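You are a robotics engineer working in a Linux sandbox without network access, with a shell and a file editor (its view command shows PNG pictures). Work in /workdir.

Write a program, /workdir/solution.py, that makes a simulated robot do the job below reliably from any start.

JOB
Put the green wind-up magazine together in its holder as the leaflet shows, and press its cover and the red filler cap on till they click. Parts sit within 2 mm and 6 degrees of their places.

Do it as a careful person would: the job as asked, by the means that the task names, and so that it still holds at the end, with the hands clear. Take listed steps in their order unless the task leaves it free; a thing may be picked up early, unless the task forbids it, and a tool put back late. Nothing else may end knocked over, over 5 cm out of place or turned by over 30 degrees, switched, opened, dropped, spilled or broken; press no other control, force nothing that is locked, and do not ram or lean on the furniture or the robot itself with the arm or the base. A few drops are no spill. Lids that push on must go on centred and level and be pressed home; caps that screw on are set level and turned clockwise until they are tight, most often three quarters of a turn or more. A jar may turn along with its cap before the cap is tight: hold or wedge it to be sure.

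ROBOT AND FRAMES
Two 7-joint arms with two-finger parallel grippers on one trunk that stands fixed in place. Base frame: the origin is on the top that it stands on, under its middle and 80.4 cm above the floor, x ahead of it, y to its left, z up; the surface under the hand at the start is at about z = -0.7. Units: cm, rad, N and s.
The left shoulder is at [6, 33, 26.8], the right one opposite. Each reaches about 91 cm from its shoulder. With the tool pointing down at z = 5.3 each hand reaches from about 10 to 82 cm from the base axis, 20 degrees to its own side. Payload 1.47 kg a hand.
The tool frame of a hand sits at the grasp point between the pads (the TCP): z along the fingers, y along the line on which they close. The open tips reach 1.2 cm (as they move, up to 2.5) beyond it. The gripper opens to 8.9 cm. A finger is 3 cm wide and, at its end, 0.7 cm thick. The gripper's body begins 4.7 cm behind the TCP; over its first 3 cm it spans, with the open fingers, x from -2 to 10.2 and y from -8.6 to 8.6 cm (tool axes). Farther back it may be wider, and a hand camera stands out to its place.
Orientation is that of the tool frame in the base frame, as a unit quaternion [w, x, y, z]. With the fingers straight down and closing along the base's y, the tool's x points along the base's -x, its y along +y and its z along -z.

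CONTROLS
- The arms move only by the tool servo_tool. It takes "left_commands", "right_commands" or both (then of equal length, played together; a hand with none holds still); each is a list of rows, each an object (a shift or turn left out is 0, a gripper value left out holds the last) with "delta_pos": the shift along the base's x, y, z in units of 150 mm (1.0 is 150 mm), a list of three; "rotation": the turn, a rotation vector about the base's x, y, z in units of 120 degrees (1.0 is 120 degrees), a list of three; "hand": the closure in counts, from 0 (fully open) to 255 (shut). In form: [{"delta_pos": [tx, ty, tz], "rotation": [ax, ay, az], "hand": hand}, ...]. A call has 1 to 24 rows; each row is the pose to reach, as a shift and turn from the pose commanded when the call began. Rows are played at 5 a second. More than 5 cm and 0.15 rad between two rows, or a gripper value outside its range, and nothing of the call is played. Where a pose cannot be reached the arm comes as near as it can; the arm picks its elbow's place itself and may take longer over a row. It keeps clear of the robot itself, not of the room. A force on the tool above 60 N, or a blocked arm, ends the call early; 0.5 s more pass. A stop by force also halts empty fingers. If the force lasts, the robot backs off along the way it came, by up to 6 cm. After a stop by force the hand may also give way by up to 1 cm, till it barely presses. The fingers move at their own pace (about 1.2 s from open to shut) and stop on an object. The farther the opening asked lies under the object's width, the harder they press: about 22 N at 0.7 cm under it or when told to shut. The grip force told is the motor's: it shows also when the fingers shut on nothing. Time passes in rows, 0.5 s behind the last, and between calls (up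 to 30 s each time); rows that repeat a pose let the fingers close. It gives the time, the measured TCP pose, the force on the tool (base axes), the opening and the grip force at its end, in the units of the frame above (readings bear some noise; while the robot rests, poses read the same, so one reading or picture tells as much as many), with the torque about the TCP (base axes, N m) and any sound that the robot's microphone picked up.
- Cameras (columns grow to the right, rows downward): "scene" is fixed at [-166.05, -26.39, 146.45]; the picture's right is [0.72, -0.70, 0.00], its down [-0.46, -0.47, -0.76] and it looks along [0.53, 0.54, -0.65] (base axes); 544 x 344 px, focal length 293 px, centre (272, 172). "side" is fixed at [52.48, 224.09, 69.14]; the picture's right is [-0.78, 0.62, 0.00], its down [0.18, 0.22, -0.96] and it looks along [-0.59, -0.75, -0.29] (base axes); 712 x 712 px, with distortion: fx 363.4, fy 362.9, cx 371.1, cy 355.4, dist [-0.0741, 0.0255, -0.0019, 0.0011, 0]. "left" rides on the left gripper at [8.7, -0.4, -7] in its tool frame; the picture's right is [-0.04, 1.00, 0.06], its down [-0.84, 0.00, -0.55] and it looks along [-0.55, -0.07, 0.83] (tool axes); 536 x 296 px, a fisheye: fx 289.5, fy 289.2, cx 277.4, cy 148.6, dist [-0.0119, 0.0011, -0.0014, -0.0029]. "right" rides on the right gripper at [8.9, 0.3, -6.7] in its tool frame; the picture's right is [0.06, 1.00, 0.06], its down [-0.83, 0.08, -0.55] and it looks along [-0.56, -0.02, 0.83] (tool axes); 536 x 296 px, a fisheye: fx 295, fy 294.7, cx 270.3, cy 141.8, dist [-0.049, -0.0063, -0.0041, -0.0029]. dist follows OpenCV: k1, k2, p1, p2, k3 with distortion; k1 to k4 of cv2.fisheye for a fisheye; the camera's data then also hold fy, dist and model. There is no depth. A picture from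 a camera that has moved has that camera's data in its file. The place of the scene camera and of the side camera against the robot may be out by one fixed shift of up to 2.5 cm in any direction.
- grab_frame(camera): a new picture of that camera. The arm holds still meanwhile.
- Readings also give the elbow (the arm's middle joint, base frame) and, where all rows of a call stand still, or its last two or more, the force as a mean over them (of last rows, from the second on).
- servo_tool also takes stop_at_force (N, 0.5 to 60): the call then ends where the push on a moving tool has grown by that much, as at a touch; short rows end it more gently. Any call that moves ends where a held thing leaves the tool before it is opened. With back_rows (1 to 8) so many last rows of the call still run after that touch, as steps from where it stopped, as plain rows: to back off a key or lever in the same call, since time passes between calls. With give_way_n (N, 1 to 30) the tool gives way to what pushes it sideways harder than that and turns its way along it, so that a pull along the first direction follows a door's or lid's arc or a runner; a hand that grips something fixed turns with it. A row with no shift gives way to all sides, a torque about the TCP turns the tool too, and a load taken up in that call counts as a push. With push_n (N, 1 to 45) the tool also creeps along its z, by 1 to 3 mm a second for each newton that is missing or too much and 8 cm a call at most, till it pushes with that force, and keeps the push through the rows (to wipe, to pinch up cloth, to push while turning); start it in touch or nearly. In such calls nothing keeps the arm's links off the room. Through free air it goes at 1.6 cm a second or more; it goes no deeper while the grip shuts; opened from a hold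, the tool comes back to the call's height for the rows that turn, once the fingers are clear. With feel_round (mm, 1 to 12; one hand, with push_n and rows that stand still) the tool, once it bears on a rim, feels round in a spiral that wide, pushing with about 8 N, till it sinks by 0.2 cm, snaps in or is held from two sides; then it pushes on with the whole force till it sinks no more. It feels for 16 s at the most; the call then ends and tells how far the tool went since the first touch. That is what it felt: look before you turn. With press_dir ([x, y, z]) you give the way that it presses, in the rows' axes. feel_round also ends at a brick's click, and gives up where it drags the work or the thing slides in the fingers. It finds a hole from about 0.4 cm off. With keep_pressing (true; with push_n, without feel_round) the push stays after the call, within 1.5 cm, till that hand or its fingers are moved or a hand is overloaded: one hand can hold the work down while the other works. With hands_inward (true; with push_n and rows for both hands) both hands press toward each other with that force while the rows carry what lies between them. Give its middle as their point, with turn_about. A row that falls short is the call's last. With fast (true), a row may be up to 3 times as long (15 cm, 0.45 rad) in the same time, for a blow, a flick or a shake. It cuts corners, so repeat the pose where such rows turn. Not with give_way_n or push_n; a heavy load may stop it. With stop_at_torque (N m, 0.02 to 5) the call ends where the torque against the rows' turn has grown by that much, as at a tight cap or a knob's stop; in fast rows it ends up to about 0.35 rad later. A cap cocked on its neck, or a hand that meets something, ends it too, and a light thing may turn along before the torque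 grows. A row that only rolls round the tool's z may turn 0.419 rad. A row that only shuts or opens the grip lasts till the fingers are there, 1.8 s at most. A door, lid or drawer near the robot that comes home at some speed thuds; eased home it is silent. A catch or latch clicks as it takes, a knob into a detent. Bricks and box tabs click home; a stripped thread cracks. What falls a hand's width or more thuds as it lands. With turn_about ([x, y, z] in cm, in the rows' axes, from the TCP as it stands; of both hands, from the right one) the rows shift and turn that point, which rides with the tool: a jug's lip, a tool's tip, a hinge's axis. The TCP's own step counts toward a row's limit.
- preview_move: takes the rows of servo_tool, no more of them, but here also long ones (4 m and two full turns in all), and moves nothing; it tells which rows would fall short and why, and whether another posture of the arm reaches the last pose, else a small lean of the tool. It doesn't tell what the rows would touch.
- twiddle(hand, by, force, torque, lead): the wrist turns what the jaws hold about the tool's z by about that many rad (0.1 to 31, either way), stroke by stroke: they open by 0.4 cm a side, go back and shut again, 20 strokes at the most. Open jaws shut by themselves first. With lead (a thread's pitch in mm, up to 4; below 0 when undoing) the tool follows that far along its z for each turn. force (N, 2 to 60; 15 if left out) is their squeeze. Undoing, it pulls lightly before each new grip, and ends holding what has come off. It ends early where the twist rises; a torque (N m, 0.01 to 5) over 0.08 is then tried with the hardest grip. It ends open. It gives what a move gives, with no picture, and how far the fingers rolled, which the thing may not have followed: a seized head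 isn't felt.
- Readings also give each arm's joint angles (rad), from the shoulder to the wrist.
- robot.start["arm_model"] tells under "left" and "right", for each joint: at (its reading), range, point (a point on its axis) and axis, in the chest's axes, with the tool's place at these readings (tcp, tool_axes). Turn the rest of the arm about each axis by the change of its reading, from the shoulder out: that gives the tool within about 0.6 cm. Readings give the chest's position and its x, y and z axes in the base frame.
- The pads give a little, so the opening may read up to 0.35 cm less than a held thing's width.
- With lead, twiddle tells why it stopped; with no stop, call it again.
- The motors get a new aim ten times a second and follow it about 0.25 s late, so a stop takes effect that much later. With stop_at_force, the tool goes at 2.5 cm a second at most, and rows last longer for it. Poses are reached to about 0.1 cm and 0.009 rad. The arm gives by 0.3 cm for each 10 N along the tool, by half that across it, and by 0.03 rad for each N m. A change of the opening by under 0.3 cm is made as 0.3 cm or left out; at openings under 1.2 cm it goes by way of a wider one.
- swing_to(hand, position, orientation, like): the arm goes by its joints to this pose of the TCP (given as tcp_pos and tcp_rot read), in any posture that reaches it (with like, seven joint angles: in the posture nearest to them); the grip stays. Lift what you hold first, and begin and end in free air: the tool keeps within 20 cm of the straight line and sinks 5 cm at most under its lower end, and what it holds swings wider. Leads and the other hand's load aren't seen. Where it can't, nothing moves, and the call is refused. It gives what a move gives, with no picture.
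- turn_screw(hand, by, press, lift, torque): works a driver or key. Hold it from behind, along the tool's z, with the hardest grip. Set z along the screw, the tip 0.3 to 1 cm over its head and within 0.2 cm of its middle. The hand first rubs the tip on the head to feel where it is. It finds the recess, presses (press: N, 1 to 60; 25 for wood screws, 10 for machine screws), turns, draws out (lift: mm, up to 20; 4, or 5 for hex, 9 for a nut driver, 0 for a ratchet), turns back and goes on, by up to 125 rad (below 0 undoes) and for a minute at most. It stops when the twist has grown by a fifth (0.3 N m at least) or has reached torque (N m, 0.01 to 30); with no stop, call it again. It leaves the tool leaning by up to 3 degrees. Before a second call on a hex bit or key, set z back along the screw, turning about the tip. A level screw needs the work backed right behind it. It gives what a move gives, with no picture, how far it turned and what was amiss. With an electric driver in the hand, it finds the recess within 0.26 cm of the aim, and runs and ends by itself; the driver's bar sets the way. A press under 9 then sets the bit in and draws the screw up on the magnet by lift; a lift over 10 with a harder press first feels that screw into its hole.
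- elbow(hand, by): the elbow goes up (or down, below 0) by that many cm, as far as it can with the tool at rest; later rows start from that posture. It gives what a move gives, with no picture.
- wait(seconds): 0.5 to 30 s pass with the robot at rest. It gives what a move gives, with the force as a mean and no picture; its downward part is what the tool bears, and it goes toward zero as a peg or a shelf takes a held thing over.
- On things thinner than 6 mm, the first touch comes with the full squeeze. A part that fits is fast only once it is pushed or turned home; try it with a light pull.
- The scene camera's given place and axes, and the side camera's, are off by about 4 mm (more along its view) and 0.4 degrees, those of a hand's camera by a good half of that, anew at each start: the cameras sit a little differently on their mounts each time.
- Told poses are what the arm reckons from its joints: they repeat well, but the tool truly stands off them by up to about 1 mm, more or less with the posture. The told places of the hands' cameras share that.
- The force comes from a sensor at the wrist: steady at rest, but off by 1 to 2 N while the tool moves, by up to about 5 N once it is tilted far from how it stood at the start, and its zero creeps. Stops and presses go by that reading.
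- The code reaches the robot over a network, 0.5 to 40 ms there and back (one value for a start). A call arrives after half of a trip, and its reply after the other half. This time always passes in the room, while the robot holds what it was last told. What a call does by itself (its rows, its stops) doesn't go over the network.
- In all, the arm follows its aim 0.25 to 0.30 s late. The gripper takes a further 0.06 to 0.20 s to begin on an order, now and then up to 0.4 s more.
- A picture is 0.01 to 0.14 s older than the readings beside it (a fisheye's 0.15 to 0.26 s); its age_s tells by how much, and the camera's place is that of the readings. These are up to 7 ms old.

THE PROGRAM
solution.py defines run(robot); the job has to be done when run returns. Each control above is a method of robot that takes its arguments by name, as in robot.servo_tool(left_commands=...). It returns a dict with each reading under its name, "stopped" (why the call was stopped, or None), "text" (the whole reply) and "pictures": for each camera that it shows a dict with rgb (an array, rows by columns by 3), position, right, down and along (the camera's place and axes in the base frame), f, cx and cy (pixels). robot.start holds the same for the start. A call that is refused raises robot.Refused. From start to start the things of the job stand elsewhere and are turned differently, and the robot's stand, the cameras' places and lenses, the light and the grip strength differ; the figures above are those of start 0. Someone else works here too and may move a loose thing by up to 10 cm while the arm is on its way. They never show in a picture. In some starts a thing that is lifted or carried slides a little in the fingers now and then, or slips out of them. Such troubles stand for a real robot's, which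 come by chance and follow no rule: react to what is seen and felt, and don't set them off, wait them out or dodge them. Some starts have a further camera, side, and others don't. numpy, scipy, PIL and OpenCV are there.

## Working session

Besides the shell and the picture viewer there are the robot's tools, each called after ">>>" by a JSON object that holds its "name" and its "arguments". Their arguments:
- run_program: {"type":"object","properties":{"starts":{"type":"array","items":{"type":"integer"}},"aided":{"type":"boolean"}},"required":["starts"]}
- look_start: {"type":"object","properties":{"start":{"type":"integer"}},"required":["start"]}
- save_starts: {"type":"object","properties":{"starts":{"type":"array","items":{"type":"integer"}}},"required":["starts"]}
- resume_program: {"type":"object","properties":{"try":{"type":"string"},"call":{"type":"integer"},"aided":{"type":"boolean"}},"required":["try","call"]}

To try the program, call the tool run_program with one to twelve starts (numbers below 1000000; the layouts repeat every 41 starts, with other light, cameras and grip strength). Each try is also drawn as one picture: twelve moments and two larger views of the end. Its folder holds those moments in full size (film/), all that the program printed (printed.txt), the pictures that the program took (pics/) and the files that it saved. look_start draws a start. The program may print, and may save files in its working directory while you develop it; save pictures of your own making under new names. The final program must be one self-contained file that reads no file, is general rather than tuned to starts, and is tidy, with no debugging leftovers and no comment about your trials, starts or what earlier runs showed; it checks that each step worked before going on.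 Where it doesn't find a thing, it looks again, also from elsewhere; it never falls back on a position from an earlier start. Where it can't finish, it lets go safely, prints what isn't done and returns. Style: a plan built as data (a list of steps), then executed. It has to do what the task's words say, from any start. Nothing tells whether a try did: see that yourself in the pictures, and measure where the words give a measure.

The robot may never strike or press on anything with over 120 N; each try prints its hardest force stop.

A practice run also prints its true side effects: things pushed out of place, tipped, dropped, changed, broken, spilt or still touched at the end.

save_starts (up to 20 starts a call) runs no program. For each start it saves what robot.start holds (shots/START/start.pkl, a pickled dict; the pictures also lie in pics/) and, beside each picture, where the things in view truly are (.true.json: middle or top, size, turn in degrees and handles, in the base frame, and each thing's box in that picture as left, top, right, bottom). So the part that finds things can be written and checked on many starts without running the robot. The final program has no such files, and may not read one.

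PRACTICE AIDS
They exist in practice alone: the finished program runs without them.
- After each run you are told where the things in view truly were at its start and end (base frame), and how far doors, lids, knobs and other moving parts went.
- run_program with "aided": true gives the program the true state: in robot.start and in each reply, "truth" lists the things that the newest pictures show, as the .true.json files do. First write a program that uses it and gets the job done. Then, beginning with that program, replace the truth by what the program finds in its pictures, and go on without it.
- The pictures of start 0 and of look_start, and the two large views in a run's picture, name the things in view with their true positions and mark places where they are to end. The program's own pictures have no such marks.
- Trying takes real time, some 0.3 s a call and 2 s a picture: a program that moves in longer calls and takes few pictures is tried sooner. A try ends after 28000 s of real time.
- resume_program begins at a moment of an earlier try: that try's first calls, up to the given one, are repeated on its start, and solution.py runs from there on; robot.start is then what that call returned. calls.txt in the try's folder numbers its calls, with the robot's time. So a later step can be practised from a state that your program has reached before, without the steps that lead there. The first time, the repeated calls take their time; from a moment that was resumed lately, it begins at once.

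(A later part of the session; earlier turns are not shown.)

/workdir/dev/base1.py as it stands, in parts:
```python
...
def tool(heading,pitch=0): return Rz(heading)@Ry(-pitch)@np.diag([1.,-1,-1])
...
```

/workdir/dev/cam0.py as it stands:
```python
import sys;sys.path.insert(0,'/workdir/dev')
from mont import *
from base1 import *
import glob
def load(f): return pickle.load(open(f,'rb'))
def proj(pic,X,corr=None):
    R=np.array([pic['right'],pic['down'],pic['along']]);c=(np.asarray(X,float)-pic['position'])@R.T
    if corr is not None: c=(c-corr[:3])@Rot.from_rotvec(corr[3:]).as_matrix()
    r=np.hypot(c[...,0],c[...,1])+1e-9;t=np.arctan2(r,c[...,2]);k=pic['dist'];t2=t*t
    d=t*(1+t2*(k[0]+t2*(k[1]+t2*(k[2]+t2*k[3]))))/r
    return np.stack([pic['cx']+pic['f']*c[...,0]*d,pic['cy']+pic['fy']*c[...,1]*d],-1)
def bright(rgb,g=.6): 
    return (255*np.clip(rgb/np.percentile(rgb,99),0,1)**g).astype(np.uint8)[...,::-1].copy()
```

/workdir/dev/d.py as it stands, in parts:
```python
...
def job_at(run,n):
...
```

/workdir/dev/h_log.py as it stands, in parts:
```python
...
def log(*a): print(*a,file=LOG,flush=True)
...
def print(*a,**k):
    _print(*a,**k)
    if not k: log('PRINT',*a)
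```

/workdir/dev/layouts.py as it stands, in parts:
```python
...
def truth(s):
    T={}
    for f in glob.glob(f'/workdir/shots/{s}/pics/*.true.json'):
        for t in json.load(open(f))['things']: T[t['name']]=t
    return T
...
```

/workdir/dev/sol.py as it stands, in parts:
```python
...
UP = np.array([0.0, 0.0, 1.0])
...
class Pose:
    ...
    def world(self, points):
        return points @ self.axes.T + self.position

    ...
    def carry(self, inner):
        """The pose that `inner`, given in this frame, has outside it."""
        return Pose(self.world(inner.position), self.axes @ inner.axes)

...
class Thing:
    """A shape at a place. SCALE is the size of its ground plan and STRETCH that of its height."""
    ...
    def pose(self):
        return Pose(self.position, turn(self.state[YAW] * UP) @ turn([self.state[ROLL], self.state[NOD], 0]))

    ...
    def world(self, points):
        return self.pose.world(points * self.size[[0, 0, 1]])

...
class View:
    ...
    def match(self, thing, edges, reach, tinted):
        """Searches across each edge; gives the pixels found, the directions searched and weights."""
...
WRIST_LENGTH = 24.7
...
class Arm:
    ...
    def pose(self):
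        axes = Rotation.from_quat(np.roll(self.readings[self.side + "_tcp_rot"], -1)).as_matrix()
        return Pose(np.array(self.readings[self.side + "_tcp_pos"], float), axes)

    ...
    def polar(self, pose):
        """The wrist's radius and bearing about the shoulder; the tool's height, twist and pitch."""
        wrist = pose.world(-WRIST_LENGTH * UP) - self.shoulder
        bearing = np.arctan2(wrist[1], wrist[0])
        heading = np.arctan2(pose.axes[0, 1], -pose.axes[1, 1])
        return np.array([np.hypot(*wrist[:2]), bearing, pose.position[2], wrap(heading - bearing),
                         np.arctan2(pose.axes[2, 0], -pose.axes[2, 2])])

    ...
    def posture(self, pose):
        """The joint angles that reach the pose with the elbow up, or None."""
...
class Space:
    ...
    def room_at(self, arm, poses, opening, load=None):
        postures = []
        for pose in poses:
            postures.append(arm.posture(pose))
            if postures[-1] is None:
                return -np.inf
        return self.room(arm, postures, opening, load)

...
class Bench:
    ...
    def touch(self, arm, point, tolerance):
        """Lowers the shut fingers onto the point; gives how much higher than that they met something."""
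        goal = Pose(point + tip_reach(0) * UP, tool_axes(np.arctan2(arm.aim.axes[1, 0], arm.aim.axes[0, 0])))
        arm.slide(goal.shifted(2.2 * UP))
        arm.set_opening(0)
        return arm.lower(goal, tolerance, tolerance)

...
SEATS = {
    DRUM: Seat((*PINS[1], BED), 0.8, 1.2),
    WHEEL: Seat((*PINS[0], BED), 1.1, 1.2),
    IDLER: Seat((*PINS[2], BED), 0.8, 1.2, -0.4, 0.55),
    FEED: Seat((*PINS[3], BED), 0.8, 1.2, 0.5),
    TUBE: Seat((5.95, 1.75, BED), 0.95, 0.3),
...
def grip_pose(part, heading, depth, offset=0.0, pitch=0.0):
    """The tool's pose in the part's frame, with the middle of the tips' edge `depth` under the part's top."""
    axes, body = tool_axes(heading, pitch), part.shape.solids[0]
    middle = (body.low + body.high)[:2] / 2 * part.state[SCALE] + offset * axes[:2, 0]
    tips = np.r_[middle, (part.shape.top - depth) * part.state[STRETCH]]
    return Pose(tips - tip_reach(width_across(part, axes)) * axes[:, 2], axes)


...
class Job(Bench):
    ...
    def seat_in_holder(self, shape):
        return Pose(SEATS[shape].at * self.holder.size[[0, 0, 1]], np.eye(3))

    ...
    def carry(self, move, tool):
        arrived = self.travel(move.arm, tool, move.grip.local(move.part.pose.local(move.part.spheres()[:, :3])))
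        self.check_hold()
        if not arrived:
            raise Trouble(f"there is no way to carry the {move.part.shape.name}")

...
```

```bash
cd /workdir && cat dev/h_log.py dev/d.py dev/sub.py dev/build.sh dev/rep.py dev/sec; ls runs | tail -30; df -h . | tail -1
```

```text
import pickle,time,traceback,sys
np.set_printoptions(precision=3,suppress=True,linewidth=200)
TRUTH={};TAG=['first'];COUNT=[0];LOG=open('log.txt','w');J=[None];SPY=[None]
def log(*a): print(*a,file=LOG,flush=True)
def note_truth(o):
    for x in o.get('truth') or []: TRUTH[x['name']]=x
class Spy:
    def __init__(s,r): s.r=r;s.start=r.start;s.Refused=r.Refused;note_truth(r.start);s.n=0;s.last=r.start;SPY[0]=s
    def __getattr__(s,name):
        def call(**k):
            try: o=getattr(s.r,name)(**k)
            except s.r.Refused as e: log('REFUSED',name,e);raise
            s.n+=1;note_truth(o)
            if 'left_tcp_pos' in o: s.last=o
            ex={a:v for a,v in o.items() if a not in('text','pictures','truth','t') and v is not None and not a.startswith(('left_','right_','chest','head')) and 'joints allow' not in a}
            h=k.get('hand') or k.get('camera') or('left' if 'left_commands' in k else 'right')
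            if name=='grab_frame':
                COUNT[0]+=1;L=s.last;log(f'  #{s.n} pic {COUNT[0]:03d}_{TAG[0]}');j=J[0]
                pickle.dump(dict(pic=o['pictures'][h],hand=h,T=dict(TRUTH),read={a:v for a,v in L.items() if a.startswith(('left_','right_','chest'))},me={a.side:a.mount_error.copy() for a in j.arms},
                  things={t.shape.name:t.state.copy() for t in j.things if t},grip=j.carrying and (j.carrying.part.shape.name,j.carrying.grip.position,j.carrying.grip.axes)),open(f'{COUNT[0]:03d}_{TAG[0]}.pkl','wb'))
                m=j.carrying
                if m and m.part.shape.name in TRUTH: log(' inhand',terr(m.part.moved_to(m.arm.pose.carry(m.grip.inverse())),m.arm.pose.axes))
            elif name=='preview_move': log(f'  #{s.n} preview',ex)
            elif name!='wait' or ex: log(f'  #{s.n} t{o["t"]} {name[:5]} {h[0]}',o[h+'_tcp_pos'],'F',o[h+'_contact_force'],'w',o[h+'_opening'],o[h+'_grip_force'],{a:v for a,v in k.items() if a not in('hand','position','orientation','like','seconds') and 'commands' not in a} or '',ex or '')
            return o
        return call
def terr(p,axes=np.eye(3)):
    t=TRUTH.get('green magazine shell' if p.shape is HOLDER else p.shape.name)
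    if not t: return ''
    e=(np.r_[t['centre'][:2],t['foot_top_z'][0]]-p.position)@axes
    return 'true-%.2f,%.2f,%.2f'.replace('-',' ')%tuple(e)+(' yaw %.0f'%np.degrees(wrap((np.radians(t['yaw'])-p.state[YAW])*(p.shape.turns%23))/(p.shape.turns%23)) if p.shape.turns<ROUND or p.shape is HOLDER else '')+(' TILT %s'%t['tilt'] if t['tilt'] else '')
def wrapm(c,n,after,before=None):
    f=getattr(c,n) if c else globals()[n]
    def g(*a,**k):
        t=time.process_time();b=before and before(*a);r=f(*a,**k);m=after(r,b,*a)
        if m is not None: log(n,m,'(%.1fs)'%(time.process_time()-t))
        return r
    setattr(c,n,g) if c else globals().__setitem__(n,g)
wrapm(Space,'route',lambda r,b,s,arm,goal,load:'%s %s room %.1f n%d'%(arm.side,goal.position.round(),r[0],len(r[1])) if r[0]<2 else None)
wrapm(None,'find_part',lambda r,b,O,like,*a:f"{like.shape.name} {np.sort([m for m,_ in find_part.tried])[::-1][:3].round(2)} {terr(r[1]) if r[1] else 'NONE'}")
wrapm(None,'support',lambda r,b,V,t,a:'%s %s %.2f %s'%(sys._getframe(2).f_code.co_name,t.shape.name,r,terr(t)) if sys._getframe(2).f_code.co_name not in('find_part','<lambda>','<genexpr>') else None)
wrapm(None,'best_lie',lambda r,b,V,G,a:'%d views %d guesses %.2f %s %s'%(len(V),len(G),r[0],r[1].state,terr(r[1])))
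wrapm(Job,'allow_for_slide',lambda r,b,s,m,v:'%.2f'%(m.grip.position[2]-b) if m.grip.position[2]!=b else None,lambda s,m,v:m.grip.position[2])
wrapm(None,'measure',lambda r,b,V,p,*a:'seat off %s yaw %.3f'%((J[0].shell.local(p.position)-SEATS[p.shape].at),wrap(p.state[3]-J[0].holder.state[3])) if sys._getframe(2).f_code.co_name=='check_seated' else None)
wrapm(None,'calibrate',lambda r,b,V,h,*a:f'{len(V)} views {r:.2f} {h.state[:6]} {terr(h)} me {V[-1].mount_error}')
wrapm(Job,'best_move',lambda m,b,s,p:'%s %s seat=%s room %.1f pitch %.2f'%(p.shape.name,m.arm.side,m.into_seat,s.room_to_grip(m.arm,m.part,m.part.pose,m.grip),m.grip.axes[2,0]))
wrapm(Job,'measure_grip',lambda r,b,s,m:f'{m.grip.inverse().position-b} w {m.arm.opening-m.width:.2f}',lambda s,m:m.grip.inverse().position)
wrapm(Job,'sight_holder',lambda r,b,s,*a:f'{(s.holder.state-b)[:4]}',lambda s,*a:s.holder.state.copy())
wrapm(Arm,'lower',lambda r,b,s,g,*t:'%s %.2f xy %s'%(sys._getframe(2).f_code.co_name,r,(s.pose.position-g.position)[:2]))
_carry_out=carry_out
def carry_out(job,step,robot):
    J[0]=job;w=step.what.split();TAG[0]={'find':'first','survey':'over','calibrate':'cal'}.get(w[0]) or (step.arguments[0].name.replace(' gear','').split()[-1] if step.arguments else w[0])
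    log('=====',step.what,'#%d'%SPY[0].n);r=_carry_out(job,step,robot)
    if step.arguments and step.arguments[0] in job.fitted: log('RESULT',terr(job.fitted[step.arguments[0]],job.holder.pose.axes))
    return r
_run=run
def run(robot):
    try: _run(Spy(robot))
    except Exception: log(traceback.format_exc());raise
    log('END calls',SPY[0].n,'t',SPY[0].last['t'],'cpu %.0f'%time.process_time())
_print=print
def print(*a,**k):
    _print(*a,**k)
    if not k: log('PRINT',*a)
import sys,os;sys.path.insert(0,'/workdir/dev')
from cam0 import load,bright,mont,glob,q2R,pickle,time
import sol
from sol import *
def view(f,me=None):
    d=load(f);h=d['hand'];r=d['read']
    v=View(d['pic'],Pose(np.array(r[h+'_tcp_pos'],float),q2R(r[h+'_tcp_rot'])),r[h+'_opening'],np.zeros(6) if me is None else me[h]);v.T=d['T'];v.hand=h;v.f=f;v.read=r;return v
def views(run,tag,me=None): return [view(f,me) for f in sorted(glob.glob(f'{run}/*_{tag}.pkl'))]
def draw(v,things,sc=2,around=()):
    im=cv2.resize(bright(v.picture['rgb']),None,fx=sc,fy=sc,interpolation=cv2.INTER_CUBIC)
    for t in things:
        for u in v.project(t.world(v.visible_edges(t,[*things,*around])[:,0])): cv2.circle(im,tuple(int(round(x*16)) for x in (u+.5)*sc-.5),12,(255,0,255),-1,cv2.LINE_AA,4)
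    return im
def crop(im,u,w,h):
    im=cv2.copyMakeBorder(im,h,h,w,w,0);x,y=np.clip(np.array(u,int),0,np.array(im.shape[1::-1])-[2*w,2*h])+[w,h];return im[y-h//2:y+h//2,x-w//2:x+w//2]
SH=dict((s.name,s) for s in(DRUM,WHEEL,IDLER,FEED,TUBE,BALLAST,COVER,CAP))
def true_size(T): return (T['green magazine cover']['size'][0]/16.94,(T['green magazine cover']['size'][2]+T['green magazine shell']['size'][2]+T['winding wheel']['size'][2]+T['red filler cap']['size'][2])/(1.585+2.04+1.875+1.56))
def true_thing(T,shape):
    t=T[shape.name if shape.name in T else 'green magazine shell'];return Thing(shape,t['centre'][:2]+[t['foot_top_z'][0]],np.radians(t['yaw']),true_size(T))
np.set_printoptions(precision=2,suppress=True,linewidth=200)
class _R: pass
def arms_of(run):
    r=_R();r.start=load('/workdir/shots/%d/start.pkl'%(int(run.split('start')[-1])%41));return [Arm(r,h,dict(r.start)) for h in('right','left')]
def over(v,arms): return Overview(v,np.vstack([MAST]+[x for a in arms for x in (a.pedestal(),*a.links(np.array(v.read[a.side+'_joint angles'])))]))
def prep(run):
    me={h:np.zeros(6) for h in('left','right')}
    V=views(run,'first',me)+views(run,'over',me)
    if len(V)<5: return None
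    A=arms_of(run);O=[over(v,A) for v in V]
    for o in O:
        h=o.spot_holder(-.5)
        if h and support([o.view],h,[in_holder(h)])>.3: break
    calibrate(V,h,h.free(1,X,Y,Z)+h.free(.05,YAW,SCALE));return O,h,V[-1].T
def lv(f):
    """view from a full run, with the program's beliefs"""
    d=load(f);v=view(f,d['me']);S=dict(SH,holder=HOLDER,shell=SHELL);v.things={}
    for n,st in d['things'].items(): t=Thing(S[n],st[:3]);t.state=st.copy();v.things[n]=t
    if 'shell' in v.things: v.things['shell'].state=v.things['holder'].state
    v.held=None
    if d['grip']: n,p,a=d['grip'];v.held=v.things[n]=v.things[n].moved_to(v.tool.carry(Pose(p,a).inverse()))
    return v
def pic(run,n): return lv(glob.glob(f'/workdir/runs/{run}/{n:03d}_*.pkl')[0])
def job_at(run,n):
    P=[pic(run,k) for k in range(1,n+1)];v=P[-1];r=_R();r.start=load('/workdir/shots/%d/start.pkl'%(int(run.split('start')[-1])%41));j=Job(r)
    j.arms[0].readings.update(v.read);me=load(v.f)['me']
    for a in j.arms:
        a.aim=a.pose;a.mount_error[:]=me[a.side];a.parking=np.array(([p for p in P if p.hand!=a.side] or [p for p in(pic(run,k) for k in range(n,min(n+15,len(glob.glob(f'/workdir/runs/{run}/*.pkl'))))) if p.hand!=a.side] or P)[-1].read[a.side+'_joint angles'])
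        if a.side==v.hand: j.working=a
    j.holder,j.shell=v.things['holder'],v.things['shell'];j.loose={t.shape:t for k,t in v.things.items() if k in SH}
    zone=WORK_ZONE*np.sign(j.holder.pose.axes[0,1]);j.space.allow(np.c_[j.holder.pose.world(zone),np.zeros(len(zone))])
    for p in P: p.mount_error=me[p.hand]
    j.overviews=[over(p,j.arms) for p in P if p.eye[2]>24 and 'cal' not in p.f];j.carve();return j
def relief_im(j,T):
    im=cv2.resize(cv2.applyColorMap((j.space.heights*8).astype(np.uint8),cv2.COLORMAP_TURBO)[::-1,::-1],None,fx=4,fy=4,interpolation=0)
    P=lambda x,y:(int((119.5-y)*4),int((99.5-x)*4))
    for n,t in T.items():
        if 'centre' not in t: continue
        Q=turn(np.radians(t['yaw'])*UP)[:2,:2];cv2.polylines(im,[np.array([P(*(t['centre'][:2]+Q@(np.array(k)*t['size'][:2])/2)) for k in((1,1),(1,-1),(-1,-1),(-1,1))])],True,(255,255,255))
    return crop(im,P(*j.holder.state[:2]),536,340)
def scatter(x,y,c,s,lab=''):
    im=np.full((330,420,3),255,np.uint8);x,y=np.array(x),np.array(y);P=lambda a,b:(int(30+380*(a-x.min())/np.ptp(x)),int(305-295*(b-y.min())/np.ptp(y)))
    for v,ax in((x,0),(y,1)):
        st=[k for k in(.05,.1,.2,.5,1,2,5,10,20) if np.ptp(v)/k<13][0]
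        for t in np.arange(np.ceil(v.min()/st)*st,v.max(),st):
            a,b=(P(t,y.min()),P(t,y.max())) if ax==0 else (P(x.min(),t),P(x.max(),t));cv2.line(im,a,b,(220,)*3);cv2.putText(im,'%g'%round(t,2),(a[0]-8,a[1]+14) if ax==0 else (2,a[1]),0,.33,(0,0,0))
    K=dict(g=(0,170,0),c=(255,200,0),k=(0,0,0),r=(0,0,255),m=(255,0,255))
    for a,b,k,r in zip(x,y,c,np.broadcast_to(s,len(x))): cv2.circle(im,P(a,b),int(r),K[k],-1,cv2.LINE_AA)
    cv2.putText(im,lab,(120,328),0,.38,(0,0,0));return im
def sub(f,*pairs):
    f='/workdir/'+f;s=open(f).read()
    for a,b in zip(pairs[::2],pairs[1::2]):
        if isinstance(a,tuple): i=s.index(a[0]);j=s.index(a[1],i) if a[1] else len(s);s=s[:i]+b+s[j:]
        else: assert s.count(a)==1,(f,a,s.count(a));s=s.replace(a,b)
    open(f,'w').write(s)
#!/bin/bash
# usage: dev/build.sh [dev hook files...]
cd /workdir
python - "$@" <<'P'
import sys,glob
parts=[open(f).read().rstrip()+'\n' for f in sorted(glob.glob('src/*.py'))+sys.argv[1:]]
open('solution.py','w').write('\n\n'.join(parts))
open('dev/sol.py','w').write('\n\n'.join(parts[:len(glob.glob('src/*.py'))]))
P
python -m py_compile solution.py && wc -l solution.py
"""rep.py 016 : compact summary of the logs of a run"""
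import sys,glob,re,collections
for f in sorted(glob.glob(f'/workdir/runs/{sys.argv[1]}_*/log.txt'),key=lambda f:int(f.split('start')[1].split('/')[0])%41):
    L=open(f).read().splitlines();s=int(f.split('start')[1].split('/')[0]);out=[];step=''
    for l in L:
        if l.startswith('====='): step=l.replace(' gear','').split()[-2][:6]
        if l.startswith('PRINT'): out.append(re.sub(r'\b(the|green magazine|orange feed|red filler|spring|winding|weight|gear) ?','',l.split(': ',1)[-1] if 'Trying' in l else l[6:60]))
        if 'left the tool' in l: out.append('SLIP')
        if l.startswith('allow_for'): out.append('slide'+l.split()[1])
        if l.startswith('lower insert') and float(l.split()[2])>.2: out.append('%s+%s'%(step,l.split()[2]))
        if l.startswith('RESULT true'):
            e=[float(x) for x in l.split()[2].split(',')]
            if (e[0]**2+e[1]**2)**.5>.17 or 'TILT' in l: out.append(step+l[11:])
        if 'Traceback' in l: out.append('CRASH '+L[-2])
    c=collections.Counter(out)
    print(f'{s}(L{s%41})',L[-1][4:] if L[-1].startswith('END') else '?','relays',sum('seat=False' in l for l in L),'ref',sum('REFUSED' in l for l in L),'|',' '.join(k+('x%d'%n if n>1 else '') for k,n in c.items()))
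#!/bin/bash
# sec RUN from to : compact log section
awk "/$2/{p=1} p{print} p&&/$3/{exit}" /workdir/runs/$1/log.txt | sed -E "s/\{'stopped.*force on the tool.*/FORCE/; s/\{'(left|right) hand (out of reach|would fall)[^(]*\(row [0-9]+: (.{0,45}).*/SHORT \3/; s/\{'stop_at_force': [0-9.]*\}//; s/ \([0-9.]*s\)$//; s/green magazine |orange feed |red filler |spring |winding | weight| gear//g; s/, /,/g; s/ +/ /g; s/ t[0-9]+\.[0-9] / /; s/Trying to [^:]*: //; s/swing_to it found.*//; s/\{'stops so far[^}]*\}?//" | cut -c1-130
010_start4
010_start5
010_start6
010_start7
010_start8
010_start9
011_start5
012_start1
012_start5
013_start0
013_start27
013_start33
013_start4
013_start6
013_start7
014_start22
014_start6
015_start37
016_start47
016_start48
016_start52
016_start56
016_start63
016_start65
016_start69
016_start71
016_start73
016_start74
016_start75
016_start78
/dev/vda        252G  3.3G   78G   4% /
```

```bash
cd /workdir && cat dev/t19.py dev/t20.py dev/t22.py dev/layouts.py
```

```text
"""dry run of best_move with truth over layouts"""
from d import *
from layouts import truth
class R0: pass
def true_job(s):
    T=truth(s)
    for k in (s+41,s+82):
        if os.path.exists(f'/workdir/shots/{k}'): T={**truth(k),**T}
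    if 'green magazine shell' not in T: return None,T
    r=R0();r.start=load(f'/workdir/shots/{s}/start.pkl');j=Job(r);t=T['green magazine shell'];size=(t['size'][0]/16.94,1.)
    j.holder=Thing(HOLDER,t['centre'][:2]+[t['foot_top_z'][0]],np.radians(t['yaw']),size);j.shell=in_holder(j.holder)
    j.loose={SH[n]:Thing(SH[n],t['centre'][:2]+[j.level],np.radians(t['yaw']),size) for n,t in T.items() if n in SH}
    zone=WORK_ZONE*np.sign(j.holder.pose.axes[0,1]);j.space.allow(np.c_[j.holder.pose.world(zone),np.zeros(len(zone))])
    G=np.stack(np.meshgrid(*map(np.arange,GRID_SHAPE[:2]),[0],indexing='ij'),-1)[:,:,0]+GRID_CORNER;H=np.zeros(GRID_SHAPE[:2])
    for n,t in T.items():
        if n in SH or 'shell' in n or 'centre' not in t or 'holder' in n: continue
        m=np.all(abs((G-t['centre'])@turn(np.radians(t['yaw'])*UP))[...,:2]<np.array(t['size'][:2])/2+1,-1);H[m]=np.maximum(H[m],min(30,t['foot_top_z'][1]+5))
    j.space.set_relief(H,j.level)
    def travel(arm,pose,*a,**k): arm.readings[arm.side+'_joint angles']=arm.posture(pose);arm.aim=pose;return True
    j.travel=travel
    for a in j.arms: j.park(a,j.holder.position)
    return j,T
if __name__=='__main__':
  for s in map(int,sys.argv[1:]):
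    j,T=true_job(s)
    if not j: print(s,'no shell');continue
    out=[]
    for sh in SH.values():
        if sh in j.loose:
            t=time.time();p=j.loose[sh]
            try:
                m=j.best_move(p);j.working=m.arm;rm=j.room_to_grip(m.arm,m.part,m.part.pose,m.grip);tip=m.grip.world(2.5*UP)
                if not m.into_seat or rm<1.2: out.append('%s %s %s r%.1f p%.2f off%.1f z%.1f (%.0fs)'%(sh.name.replace(' gear','').split()[-1],m.arm.side[0],'direct' if m.into_seat else 'relay',rm,m.grip.axes[2,0],np.hypot(*tip[:2]),tip[2],time.time()-t))
            except Trouble as e: out.append('FAIL '+sh.name)
            del j.loose[sh]
        j.fitted[sh]=Thing(sh,j.shell.world(np.array(SEATS[sh].at)),j.holder.state[YAW],j.holder.size)
    if out: print(s,' | '.join(out),flush=True)
from d import *
import resource
M=lambda t:print(t,resource.getrusage(0).ru_maxrss//1024,'MB',round(time.process_time(),1),'s')
M('import')
run='016_start69';n=len(glob.glob(f'/workdir/runs/{run}/*.pkl'));j=job_at(run,n);M('carve %d'%n)
for sh in PARTS: print(round(j.recognise(sh,j.overviews,lambda at: np.all(abs(j.holder.pose.local(at)) < (45, 34, 9))),2),end=' ')
M('find');j.carve();M('carve');print(j.space.heights.sum())
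from d import *
import re,collections
def picks(pat=('01[2-9]_*','02*')):
    for run in sorted(r for p in pat for r in glob.glob('/workdir/runs/'+p)):
        if not os.path.exists(run+'/log.txt'): continue
        name=None
        for l in open(run+'/log.txt'):
            m=re.search(r'pic (\d+)_',l)
            if m: n=int(m.group(1))
            if l.startswith('best_move'): name=[k for k in SH if k in l][0]
            if l.startswith('measure_grip'): yield run.split('/')[-1],n,name
def old(V,p,around):
    measure(V[:1],p,around);measure(V[:2],p,around)
def narrow(V,p,around):
    measure(V[:1],p,around);measure(V[:2],p,around,(3,2,1.5))
def multi(V,p,around):
    measure(V[:1],p,around)
    T=[p.moved_to(p.pose.shifted(d*np.cross(V[1].tool.axes[:,1],UP))) for d in(0,-.2,.2,-.4,.4)]
    for t in T: measure(V[:2],t,around,(3,2,1.5))
    p.state[:]=max(T,key=lambda t:support(V[:2],t,around)).state
def first(V,p,around): measure(V[:1],p,around)
if __name__=='__main__':
  E=collections.defaultdict(list);F=(first,old,narrow,multi)
  for run,n,name in picks():
    V=[pic(run,n-2),pic(run,n-1)];v=V[0]
    if name not in v.things or name not in V[1].T or v.things[name].state[2]>v.things['holder'].state[2]: continue
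    around=[t for k,t in v.things.items() if k!=name];e=[]
    for f in F:
        p=v.things[name].moved_to(v.things[name].pose);f(V,p,around);e.append((np.array(V[1].T[name]['centre'])-p.position)@np.cross(v.tool.axes[:,1],UP))
    E[name].append(e)
    if abs(e[-1])>.15: print(run,n,name,np.array(e),'z',round(V[1].T[name]['foot_top_z'][0]-p.state[2],2))
  for k,e in E.items(): print(k,len(e),'mean',np.mean(e,0),'sd',np.std(e,0),'max',np.abs(e).max(0))
import json,glob,pickle,numpy as np,cv2,os
def truth(s):
    T={}
    for f in glob.glob(f'/workdir/shots/{s}/pics/*.true.json'):
        for t in json.load(open(f))['things']: T[t['name']]=t
    return T
if __name__=='__main__':
    S=sorted(int(x) for x in os.listdir('shots'))
    names=set()
    tiles=[]
    col={'green magazine shell':(0,160,0),'green magazine cover':(0,255,0),'red filler cap':(0,0,255),'orange feed tube':(0,128,255),'ballast weight':(60,60,60),'feed gear':(255,0,0),'idler gear':(255,128,0),'spring drum':(255,0,255),'winding wheel':(128,0,128)}
    for s in S:
        T=truth(s); names|=set(T)
        d=pickle.load(open(f'shots/{s}/start.pkl','rb'))
        sh=T.get('green magazine shell',{}); lf=T.get('magazine leaflet',{})
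        print(s,sh.get('centre'),sh.get('size'),sh.get('yaw'),'|',lf.get('centre'),lf.get('yaw'),'|',np.round(d['left_tcp_pos']),np.round(d['right_tcp_pos']),[n.split()[-2] for n in col if n not in T],[n for n in col if n in T and T[n]['tilt']],d['pictures']['right']['rgb'].shape[:2],round(d['pictures']['right']['f']))
        im=np.full((330,480,3),255,np.uint8)
        P=lambda x,y:(int(240-(y-10)*3),int(290-x*3))
        for n,t in T.items():
            c=t.get('centre') or t.get('top'); a=np.radians(t['yaw']);R=np.array([[np.cos(a),-np.sin(a)],[np.sin(a),np.cos(a)]])
            q=[P(*(np.array(c[:2])+R@(np.array(k)*t['size'][:2])/2)) for k in((1,1),(1,-1),(-1,-1),(-1,1))]
            if n in col: cv2.fillPoly(im,[np.array(q)],col[n])
            else:
                cv2.polylines(im,[np.array(q)],True,(0,0,0)); cv2.putText(im,n[:9],P(*c[:2]),0,.35,(0,0,0))
        for y in(33,-33): cv2.circle(im,P(6,y),19,(150,150,150),2)
        cv2.circle(im,P(0,0),9,(150,150,150),2)
        for h in('left','right'): cv2.drawMarker(im,P(*d[h+'_tcp_pos'][:2]),(0,0,200),0,8)
        cv2.putText(im,str(s),(5,20),0,.7,(0,0,0),2); cv2.rectangle(im,(0,0),(479,329),(0,0,0))
        tiles.append(im)
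    print(names)
    while len(tiles)%16: tiles.append(tiles[0]*0)
    for k in range(len(tiles)//16):
        cv2.imwrite(f'dev/lay{k}.png',np.vstack([np.hstack(tiles[k*16+r*4:k*16+r*4+4]) for r in range(4)]))
```

```bash
cd /workdir/dev && cat > t23.py <<'E'
from d import *
run='016_start48';n=len(glob.glob(f'/workdir/runs/{run}/*.pkl'));j=job_at(run,25)
print(j.holder.state,[a.shoulder for a in j.arms]);print(j.arms[1].model['range'])
for sh,seat in SEATS.items():
    part=Thing(sh,np.zeros(3),0,j.holder.size)
    for a in j.arms:
        out=[]
        for flip in (0,1):
            grip=grip_pose(part,seat.heading+flip*np.pi,seat.depth,seat.offset*(-1)**flip);tool=j.holder.pose.carry(j.seat_in_holder(sh)).carry(grip)
            q=a.posture(tool);out.append((a.polar(tool)[[0,3]],round(np.linalg.norm(tool.world(-WRIST_LENGTH*UP)-a.shoulder),1),q,round(j.space.room_at(a,[tool],2),1)))
        print(sh.name[:9],a.side,*out)
E
python t23.py; grep -n "best_move\|PRINT" ../runs/016_start48/log.txt | cut -c1-150 | head -30
```

```text
[26.64 42.59  0.6  -1.53  1.08  1.01  0.    0.  ] [array([  6.  , -33.01,  26.81]), array([ 6.  , 32.99, 26.81])]
[[-3.05  3.05]
 [-2.02  2.06]
 [-3.05  3.05]
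 [-0.05  3.16]
 [-3.05  3.05]
 [-1.66  3.11]
 [-3.05  3.05]]
spring dr right (array([81.98, -2.85]), np.float64(82.0), None, -inf) (array([81.98,  0.29]), np.float64(82.0), None, -inf)
spring dr left (array([24.47, -2.11]), np.float64(24.6), array([-0.58, -0.37,  0.  ,  3.04, -0.  ,  0.47, -2.11]), np.float64(2.3)) (array([24.47,  1.03]), np.float64(24.6), array([-0.58, -0.37,  0.  ,  3.04, -0.  ,  0.47,  1.03]), np.float64(2.2))
winding w right (array([85.76, -2.86]), np.float64(85.8), None, -inf) (array([85.76,  0.28]), np.float64(85.8), None, -inf)
winding w left (array([26.7 , -2.24]), np.float64(26.8), array([-0.71, -0.27,  0.  ,  2.96, -0.  ,  0.44, -2.24]), np.float64(4.2)) (array([26.7 ,  0.91]), np.float64(26.8), array([-0.71, -0.27,  0.  ,  2.96, -0.  ,  0.44,  0.91]), np.float64(4.2))
idler gea right (array([78.25,  3.03]), np.float64(78.3), None, -inf) (array([78.25, -0.11]), np.float64(78.3), None, -inf)
idler gea left (array([21.56, -2.41]), np.float64(21.7), None, -inf) (array([21.56,  0.74]), np.float64(21.7), None, -inf)
feed gear right (array([76.98, -2.33]), np.float64(77.0), None, -inf) (array([76.98,  0.81]), np.float64(77.0), None, -inf)
feed gear left (array([22.24, -1.41]), np.float64(22.4), None, -inf) (array([22.24,  1.74]), np.float64(22.4), None, -inf)
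orange fe right (array([73.23, -2.78]), np.float64(73.3), None, -inf) (array([73.23,  0.36]), np.float64(73.3), None, -inf)
orange fe left (array([23.06, -1.69]), np.float64(23.2), array([-0.16, -0.43,  0.  ,  3.08, -0.  ,  0.49, -1.69]), np.float64(0.6)) (array([23.06,  1.45]), np.float64(23.2), array([-0.16, -0.43,  0.  ,  3.08, -0.  ,  0.49,  1.45]), np.float64(0.6))
ballast w right (array([72.43, -1.25]), np.float64(72.5), None, -inf) (array([72.43,  1.89]), np.float64(72.5), None, -inf)
ballast w left (array([20.28, -0.14]), np.float64(20.4), None, -inf) (array([20.28,  3.  ]), np.float64(20.4), None, -inf)
green mag right (array([78.37, -2.83]), np.float64(78.4), None, -inf) (array([78.37,  0.31]), np.float64(78.4), None, -inf)
green mag left (array([22.76, -1.97]), np.float64(22.8), array([-0.44, -0.42,  0.  ,  3.1 , -0.  ,  0.47, -1.97]), np.float64(-0.1)) (array([22.76,  1.18]), np.float64(22.8), array([-0.44, -0.42,  0.  ,  3.1 , -0.  ,  0.47,  1.18]), np.float64(-0.1))
red fille right (array([72.96, -2.81]), np.float64(73.1), None, -inf) (array([72.96,  0.33]), np.float64(73.1), None, -inf)
red fille left (array([21.04, -1.72]), np.float64(21.4), None, -inf) (array([21.04,  1.42]), np.float64(21.4), None, -inf)
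85:best_move spring drum left seat=True room 3.4 pitch 0.00 (0.4s)
125:best_move winding wheel left seat=True room 2.1 pitch 0.00 (0.6s)
180:PRINT Trying to seat the idler gear: no hand has room to take the idler gear.
184:PRINT Trying to seat the idler gear: no hand has room to take the idler gear.
188:PRINT Trying to seat the idler gear: no hand has room to take the idler gear.
193:PRINT Trying to seat the idler gear: no hand has room to take the idler gear.
197:PRINT Trying to seat the idler gear: no hand has room to take the idler gear.
```

```bash
cd /workdir && dev/sec 016_start71 '===== seat the orange' 'END' | grep -v " pic \|swing" | head -50
```

```text
===== seat the tube #245
find_part tube [0.57] true 0.81,-0.17,0.01 yaw -179
support merit tube 0.72 true 0.69,-0.11,0.01 yaw 180
support merit tube 0.52 true 0.31,-0.12,0.01 yaw 179
support merit tube 0.57 true 0.79,-0.15,0.01 yaw -1
support merit tube 0.70 true -0.34,0.10,0.01 yaw -1
best_move tube left seat=False room 2.5 pitch 0.68
 #259 servo l [3.93,9.38,22.68] F [0.7,0.2,0.1] w 2.55 0.0 
support pick tube 0.75 true 0.13,0.23,0.00 yaw -1
 #265 servo l [8.22,17.15,5.07] F [0.6,0.2,0.0] w 2.55 0.1 
support pick tube 0.88 true 0.12,0.21,-0.01 yaw -0
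 #268 servo l [7.54,17.32,4.41] F [0.6,0.1,0.3] w 2.55 0.1 
 #269 servo l [6.3,17.75,2.95] F [0.5,0.6,0.1] w 2.55 0.0 
lower pick 0.02 xy [0.021 0.004]
 #270 servo l [6.3,17.75,2.95] F [0.5,0.2,0.1] w 1.15 27.7 
measure_grip [0.012 0. 0.035] w -0.03
 #273 servo l [6.27,17.75,7.29] F [0.6,0.2,-0.2] w 1.15 28.2 
 #276 servo l [10.3,10.83,2.96] F [0.6,0.0,0.5] w 1.15 27.8 FORCE
lower put_down 0.03 xy [-0.027 -0.024]
 #277 servo l [10.3,10.83,2.95] F [0.5,0.3,0.0] w 1.77 0.0 
 #278 servo l [10.3,10.9,7.23] F [0.7,0.2,-0.2] w 1.77 0.0 
 #280 servo l [12.83,12.71,19.18] F [0.3,0.4,0.0] w 8.88 0.1 
find_part tube [0.57] true 0.70,-0.08,0.01 yaw -178
support merit tube 0.71 true 0.63,-0.01,0.01 yaw 180
support merit tube 0.56 true 0.37,-0.21,0.01 yaw 180
support merit tube 0.82 true 0.06,0.35,0.01 yaw -0
support merit tube 0.74 true -0.20,0.16,0.01 yaw -0
best_move tube right seat=True room 3.0 pitch 0.00
 #287 servo r [27.63,-47.59,56.03] F [0.0,-0.1,-0.2] w 2.55 0.2 
support pick tube 0.78 true 0.07,0.08,0.03 yaw 0
 #297 servo r [8.88,11.67,6.15] F [0.1,0.1,-0.1] w 2.55 0.0 
support pick tube -0.02 true -2.53,-7.92,0.03 yaw 0
PRINT the tube is not where it was seen.
 #300 servo r [8.9,11.74,10.68] F [-0.1,0.0,-0.1] w 2.55 0.0 
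 #305 servo r [13.51,12.89,18.73] F [-0.6,0.1,-0.2] w 8.88 0.1 
find_part tube [0.44] true 0.55,-0.09,0.02 yaw -178
support merit tube 0.62 true 0.05,0.08,0.02 yaw -179
support merit tube 0.60 true 0.08,0.06,0.03 yaw -180
support merit tube 0.70 true 0.04,0.09,0.02 yaw 0
support merit tube 0.76 true 0.07,0.06,0.02 yaw 0
best_move tube right seat=False room 1.7 pitch -0.48
 #312 servo r [9.42,6.58,15.68] F [-0.3,-0.1,-0.2] w 6.49 0.1 
REFUSED 
 #314 preview SHORT the arm would meet the other arm; short by 0.
PRINT there is no way to the tube.
 #318 servo r [10.86,3.1,18.75] F [-0.2,0.0,-0.2] w 8.88 0.1 
find_part tube [0.56] true 0.54,-0.24,0.02 yaw -178
support merit tube 0.70 true 0.63,-0.24,0.02 yaw -180
support merit tube 0.63 true 0.62,-0.30,0.01 yaw -180
support merit tube 0.84 true 0.08,0.12,0.02 yaw 1
```

```bash
cd /workdir && dev/sec 016_start71 '#312' 'END' | grep -v " pic \|support merit" | head -50; grep -n "#314" runs/016_start71/log.txt | cut -c1-500; grep -n REFUSED runs/016_start71/log.txt | head -3| cut -c1-400
```

```text
 #312 servo r [9.42,6.58,15.68] F [-0.3,-0.1,-0.2] w 6.49 0.1 
 #313 swing r [9.17,8.04,13.16] F [-0.4,0.0,-0.1] w 6.49 0.1 
REFUSED 
 #314 preview SHORT the arm would meet the other arm; short by 0.
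PRINT there is no way to the tube.
 #315 swing r [17.07,8.89,15.06] F [-0.2,0.0,-0.1] w 6.49 0.1 
 #316 swing r [16.62,9.2,16.9] F [-0.1,0.1,-0.3] w 6.49 0.1 
 #317 swing r [10.86,3.09,18.75] F [-0.3,0.0,-0.1] w 6.49 0.1 
 #318 servo r [10.86,3.1,18.75] F [-0.2,0.0,-0.2] w 8.88 0.1 
find_part tube [0.56] true 0.54,-0.24,0.02 yaw -178
 #321 swing r [14.97,9.61,17.22] F [0.1,-0.1,-0.1] w 8.88 0.0 
 #322 swing r [9.48,6.69,15.75] F [-0.1,0.1,-0.1] w 8.88 0.1 
best_move tube right seat=False room -0.7 pitch 0.68
 #325 servo r [9.48,6.7,15.73] F [0.0,0.0,-0.1] w 6.49 0.2 
route right [11. 11. 9.] room 0.0 n3
 #326 swing r [8.77,12.48,13.51] F [0.0,-0.1,-0.1] w 6.49 0.1 
 #327 swing r [2.77,13.74,11.43] F [-0.3,0.1,-0.2] w 6.49 0.1 
REFUSED 
REFUSED 
 #328 preview {'every row is in reach': ''}
 #329 servo r [5.13,13.2,10.21] F [-0.6,0.1,-0.3] w 6.49 0.2 
REFUSED 
 #330 preview SHORT the arm would meet the other arm; short by 1.
PRINT there is no way to the tube.
 #331 servo r [5.12,13.2,10.22] F [-0.6,0.1,-0.2] w 6.49 0.1 SHORT the arm would meet the other arm; short by 0.
 #332 swing r [7.18,10.03,13.11] F [-0.6,0.5,0.2] w 6.49 0.1 
 #333 swing r [9.12,6.53,15.9] F [-0.3,0.0,-0.2] w 6.49 0.0 
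 #334 swing r [10.91,3.14,18.73] F [-0.2,0.1,-0.1] w 6.49 0.1 
 #335 servo r [10.91,3.15,18.72] F [-0.2,0.1,0.0] w 8.88 0.1 
find_part tube [0.56] true 0.52,-0.24,0.02 yaw -178
 #338 swing r [14.95,9.61,17.19] F [0.1,-0.1,-0.1] w 8.88 0.2 
 #339 swing r [9.51,6.7,15.7] F [0.1,0.0,0.0] w 8.88 0.1 
PRINT no hand has room to take the tube.
 #342 swing r [14.96,9.54,17.23] F [0.2,-0.1,-0.1] w 8.88 0.1 
 #343 swing r [10.96,3.13,18.78] F [-0.1,0.0,-0.1] w 8.88 0.0 
find_part tube [0.56] true 0.65,-0.25,0.02 yaw -178
 #346 swing r [14.88,9.58,17.22] F [0.2,0.1,-0.2] w 8.88 0.1 
 #347 swing r [9.31,6.72,15.69] F [0.1,0.0,-0.3] w 8.88 0.0 
PRINT no hand has room to take the tube.
 #350 swing r [14.91,9.61,17.2] F [0.1,0.0,-0.3] w 8.88 0.0 
 #351 swing r [10.96,3.07,18.7] F [-0.3,0.1,-0.2] w 8.88 0.1 
find_part tube [0.55] true 0.66,-0.37,0.02 yaw -178
 #354 swing r [14.89,9.66,17.23] F [0.3,-0.2,-0.1] w 8.88 0.1 
 #355 swing r [9.38,6.84,15.71] F [0.1,0.1,-0.1] w 8.88 0.0 
PRINT no hand has room to take the tube.
 #358 swing r [14.88,9.7,17.24] F [0.0,0.0,-0.1] w 8.88 0.0 
 #359 swing r [10.88,3.16,18.72] F [-0.3,-0.1,-0.2] w 8.88 0.1 
find_part tube [0.56] true 0.51,-0.27,0.02 yaw -178
 #362 swing r [14.97,9.61,17.23] F [0.2,-0.2,-0.2] w 8.88 0.1 
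 #363 swing r [9.5,6.74,15.71] F [0.1,0.0,-0.4] w 8.88 0.1 
386:  #314 preview {'right hand would fall short': 'row 2 (row 2: the arm would meet the other arm; short by 0.9 cm and 0.087 rad; no clear posture reaches the last pose from here; it does with the tool turned by [0.122, 0.192, -0.122] rad about the base axes)'}
385:REFUSED swing_to it found no way there; nothing moved
406:REFUSED swing_to it found no way there; nothing moved
407:REFUSED swing_to it found no way there; nothing moved
```

```bash
cd /workdir/dev
python - <<'E'
import glob,re,numpy as np,collections
from layouts import truth
M=collections.defaultdict(list)
for f in glob.glob('/workdir/runs/01[2-9]_*/log.txt'):
    step='';prev=None
    L=open(f).read().splitlines()
    for i,l in enumerate(L):
        if l.startswith('====='): step=l
        m=re.match(r'find_part (.*) \[(.*)\] true ([-\d.]+),([-\d.]+)',l)
        if m and m.group(2).strip():
            ok=np.hypot(float(m.group(3)),float(m.group(4)))<1.5
            M[('survey' in step,ok,m.group(1).replace(' gear','').split()[-1])].append(float(m.group(2).split()[0]))
        m=re.match(r'support pick (.*) ([-\d.]+) true ([-\d.]+),([-\d.]+)',l)
        if m: M[('pick',np.hypot(float(m.group(3)),float(m.group(4)))<.5,m.group(1).replace(' gear','').split()[-1])].append(float(m.group(2)))
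for k in sorted(M,key=str): print(k[0],bool(k[1]),k[2],len(M[k]),sorted(M[k])[:6],np.median(M[k]).round(2))
d=[]
for s in range(41):
    for n,t in truth(s).items():
        if any(k in n for k in('gear','drum','wheel','tube','ballast','cover','filler')) and 'centre' in t:
            d.append((round(min(np.abs(np.array(t['centre'][:2])-p).max() for p in((6,33),(6,-33),(0,0))),1),s,n[-6:],t['centre'][:2]))
print(sorted(d)[:6])
E
```

```text
pick False drum 3 [-0.02, 0.01, 0.04] 0.01
pick False feed 1 [-0.03] -0.03
pick False tube 2 [-0.02, -0.02] -0.02
pick False weight 1 [0.0] 0.0
pick False wheel 2 [0.04, 0.07] 0.06
pick True cap 20 [0.39, 0.44, 0.58, 0.58, 0.6, 0.6] 0.63
pick True cover 42 [0.37, 0.38, 0.45, 0.48, 0.49, 0.5] 0.62
pick True drum 69 [0.28, 0.32, 0.36, 0.36, 0.38, 0.39] 0.54
pick True feed 47 [0.33, 0.34, 0.37, 0.38, 0.42, 0.42] 0.55
pick True idler 42 [0.34, 0.46, 0.47, 0.5, 0.52, 0.56] 0.64
pick True tube 52 [0.58, 0.68, 0.7, 0.7, 0.71, 0.71] 0.78
pick True weight 37 [0.38, 0.38, 0.39, 0.41, 0.42, 0.45] 0.6
pick True wheel 44 [0.36, 0.41, 0.43, 0.45, 0.46, 0.47] 0.58
False False cover 9 [0.12, 0.21, 0.22, 0.24, 0.31, 0.35] 0.31
False False weight 7 [0.05, 0.05, 0.05, 0.06, 0.06, 0.08] 0.06
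False False wheel 10 [0.1, 0.1, 0.13, 0.13, 0.15, 0.16] 0.16
False True cap 34 [0.42, 0.47, 0.51, 0.52, 0.53, 0.54] 0.62
False True cover 31 [0.12, 0.19, 0.25, 0.29, 0.29, 0.34] 0.49
False True drum 47 [0.28, 0.33, 0.35, 0.36, 0.38, 0.39] 0.57
False True feed 41 [0.23, 0.23, 0.27, 0.3, 0.38, 0.43] 0.57
False True idler 41 [0.53, 0.54, 0.54, 0.55, 0.55, 0.56] 0.61
False True tube 42 [0.22, 0.26, 0.28, 0.34, 0.43, 0.44] 0.56
False True weight 55 [0.14, 0.14, 0.25, 0.27, 0.27, 0.28] 0.39
False True wheel 23 [0.42, 0.43, 0.47, 0.47, 0.47, 0.47] 0.51
True False weight 1 [0.45] 0.45
True False wheel 1 [0.23] 0.23
True True cap 20 [0.11, 0.15, 0.61, 0.63, 0.68, 0.69] 0.71
True True cover 20 [0.48, 0.55, 0.56, 0.56, 0.59, 0.6] 0.64
True True drum 20 [0.38, 0.39, 0.45, 0.49, 0.52, 0.52] 0.54
True True feed 20 [0.46, 0.48, 0.53, 0.53, 0.54, 0.55] 0.57
True True idler 20 [0.53, 0.55, 0.57, 0.57, 0.58, 0.58] 0.6
True True tube 20 [0.45, 0.51, 0.53, 0.54, 0.55, 0.55] 0.58
True True weight 19 [0.35, 0.43, 0.44, 0.48, 0.49, 0.51] 0.55
True True wheel 19 [0.38, 0.59, 0.59, 0.61, 0.62, 0.63] 0.64
[(np.float64(6.5), 24, 'er cap', [6.5, 6.4]), (np.float64(7.4), 22, ' wheel', [12.8, 25.6]), (np.float64(8.1), 37, 'd gear', [5.9, 24.9]), (np.float64(8.2), 33, 'weight', [10.2, 41.2]), (np.float64(8.6), 6, 'er cap', [14.6, 28.6]), (np.float64(8.6), 27, 'd gear', [-2.7, -8.6])]
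```

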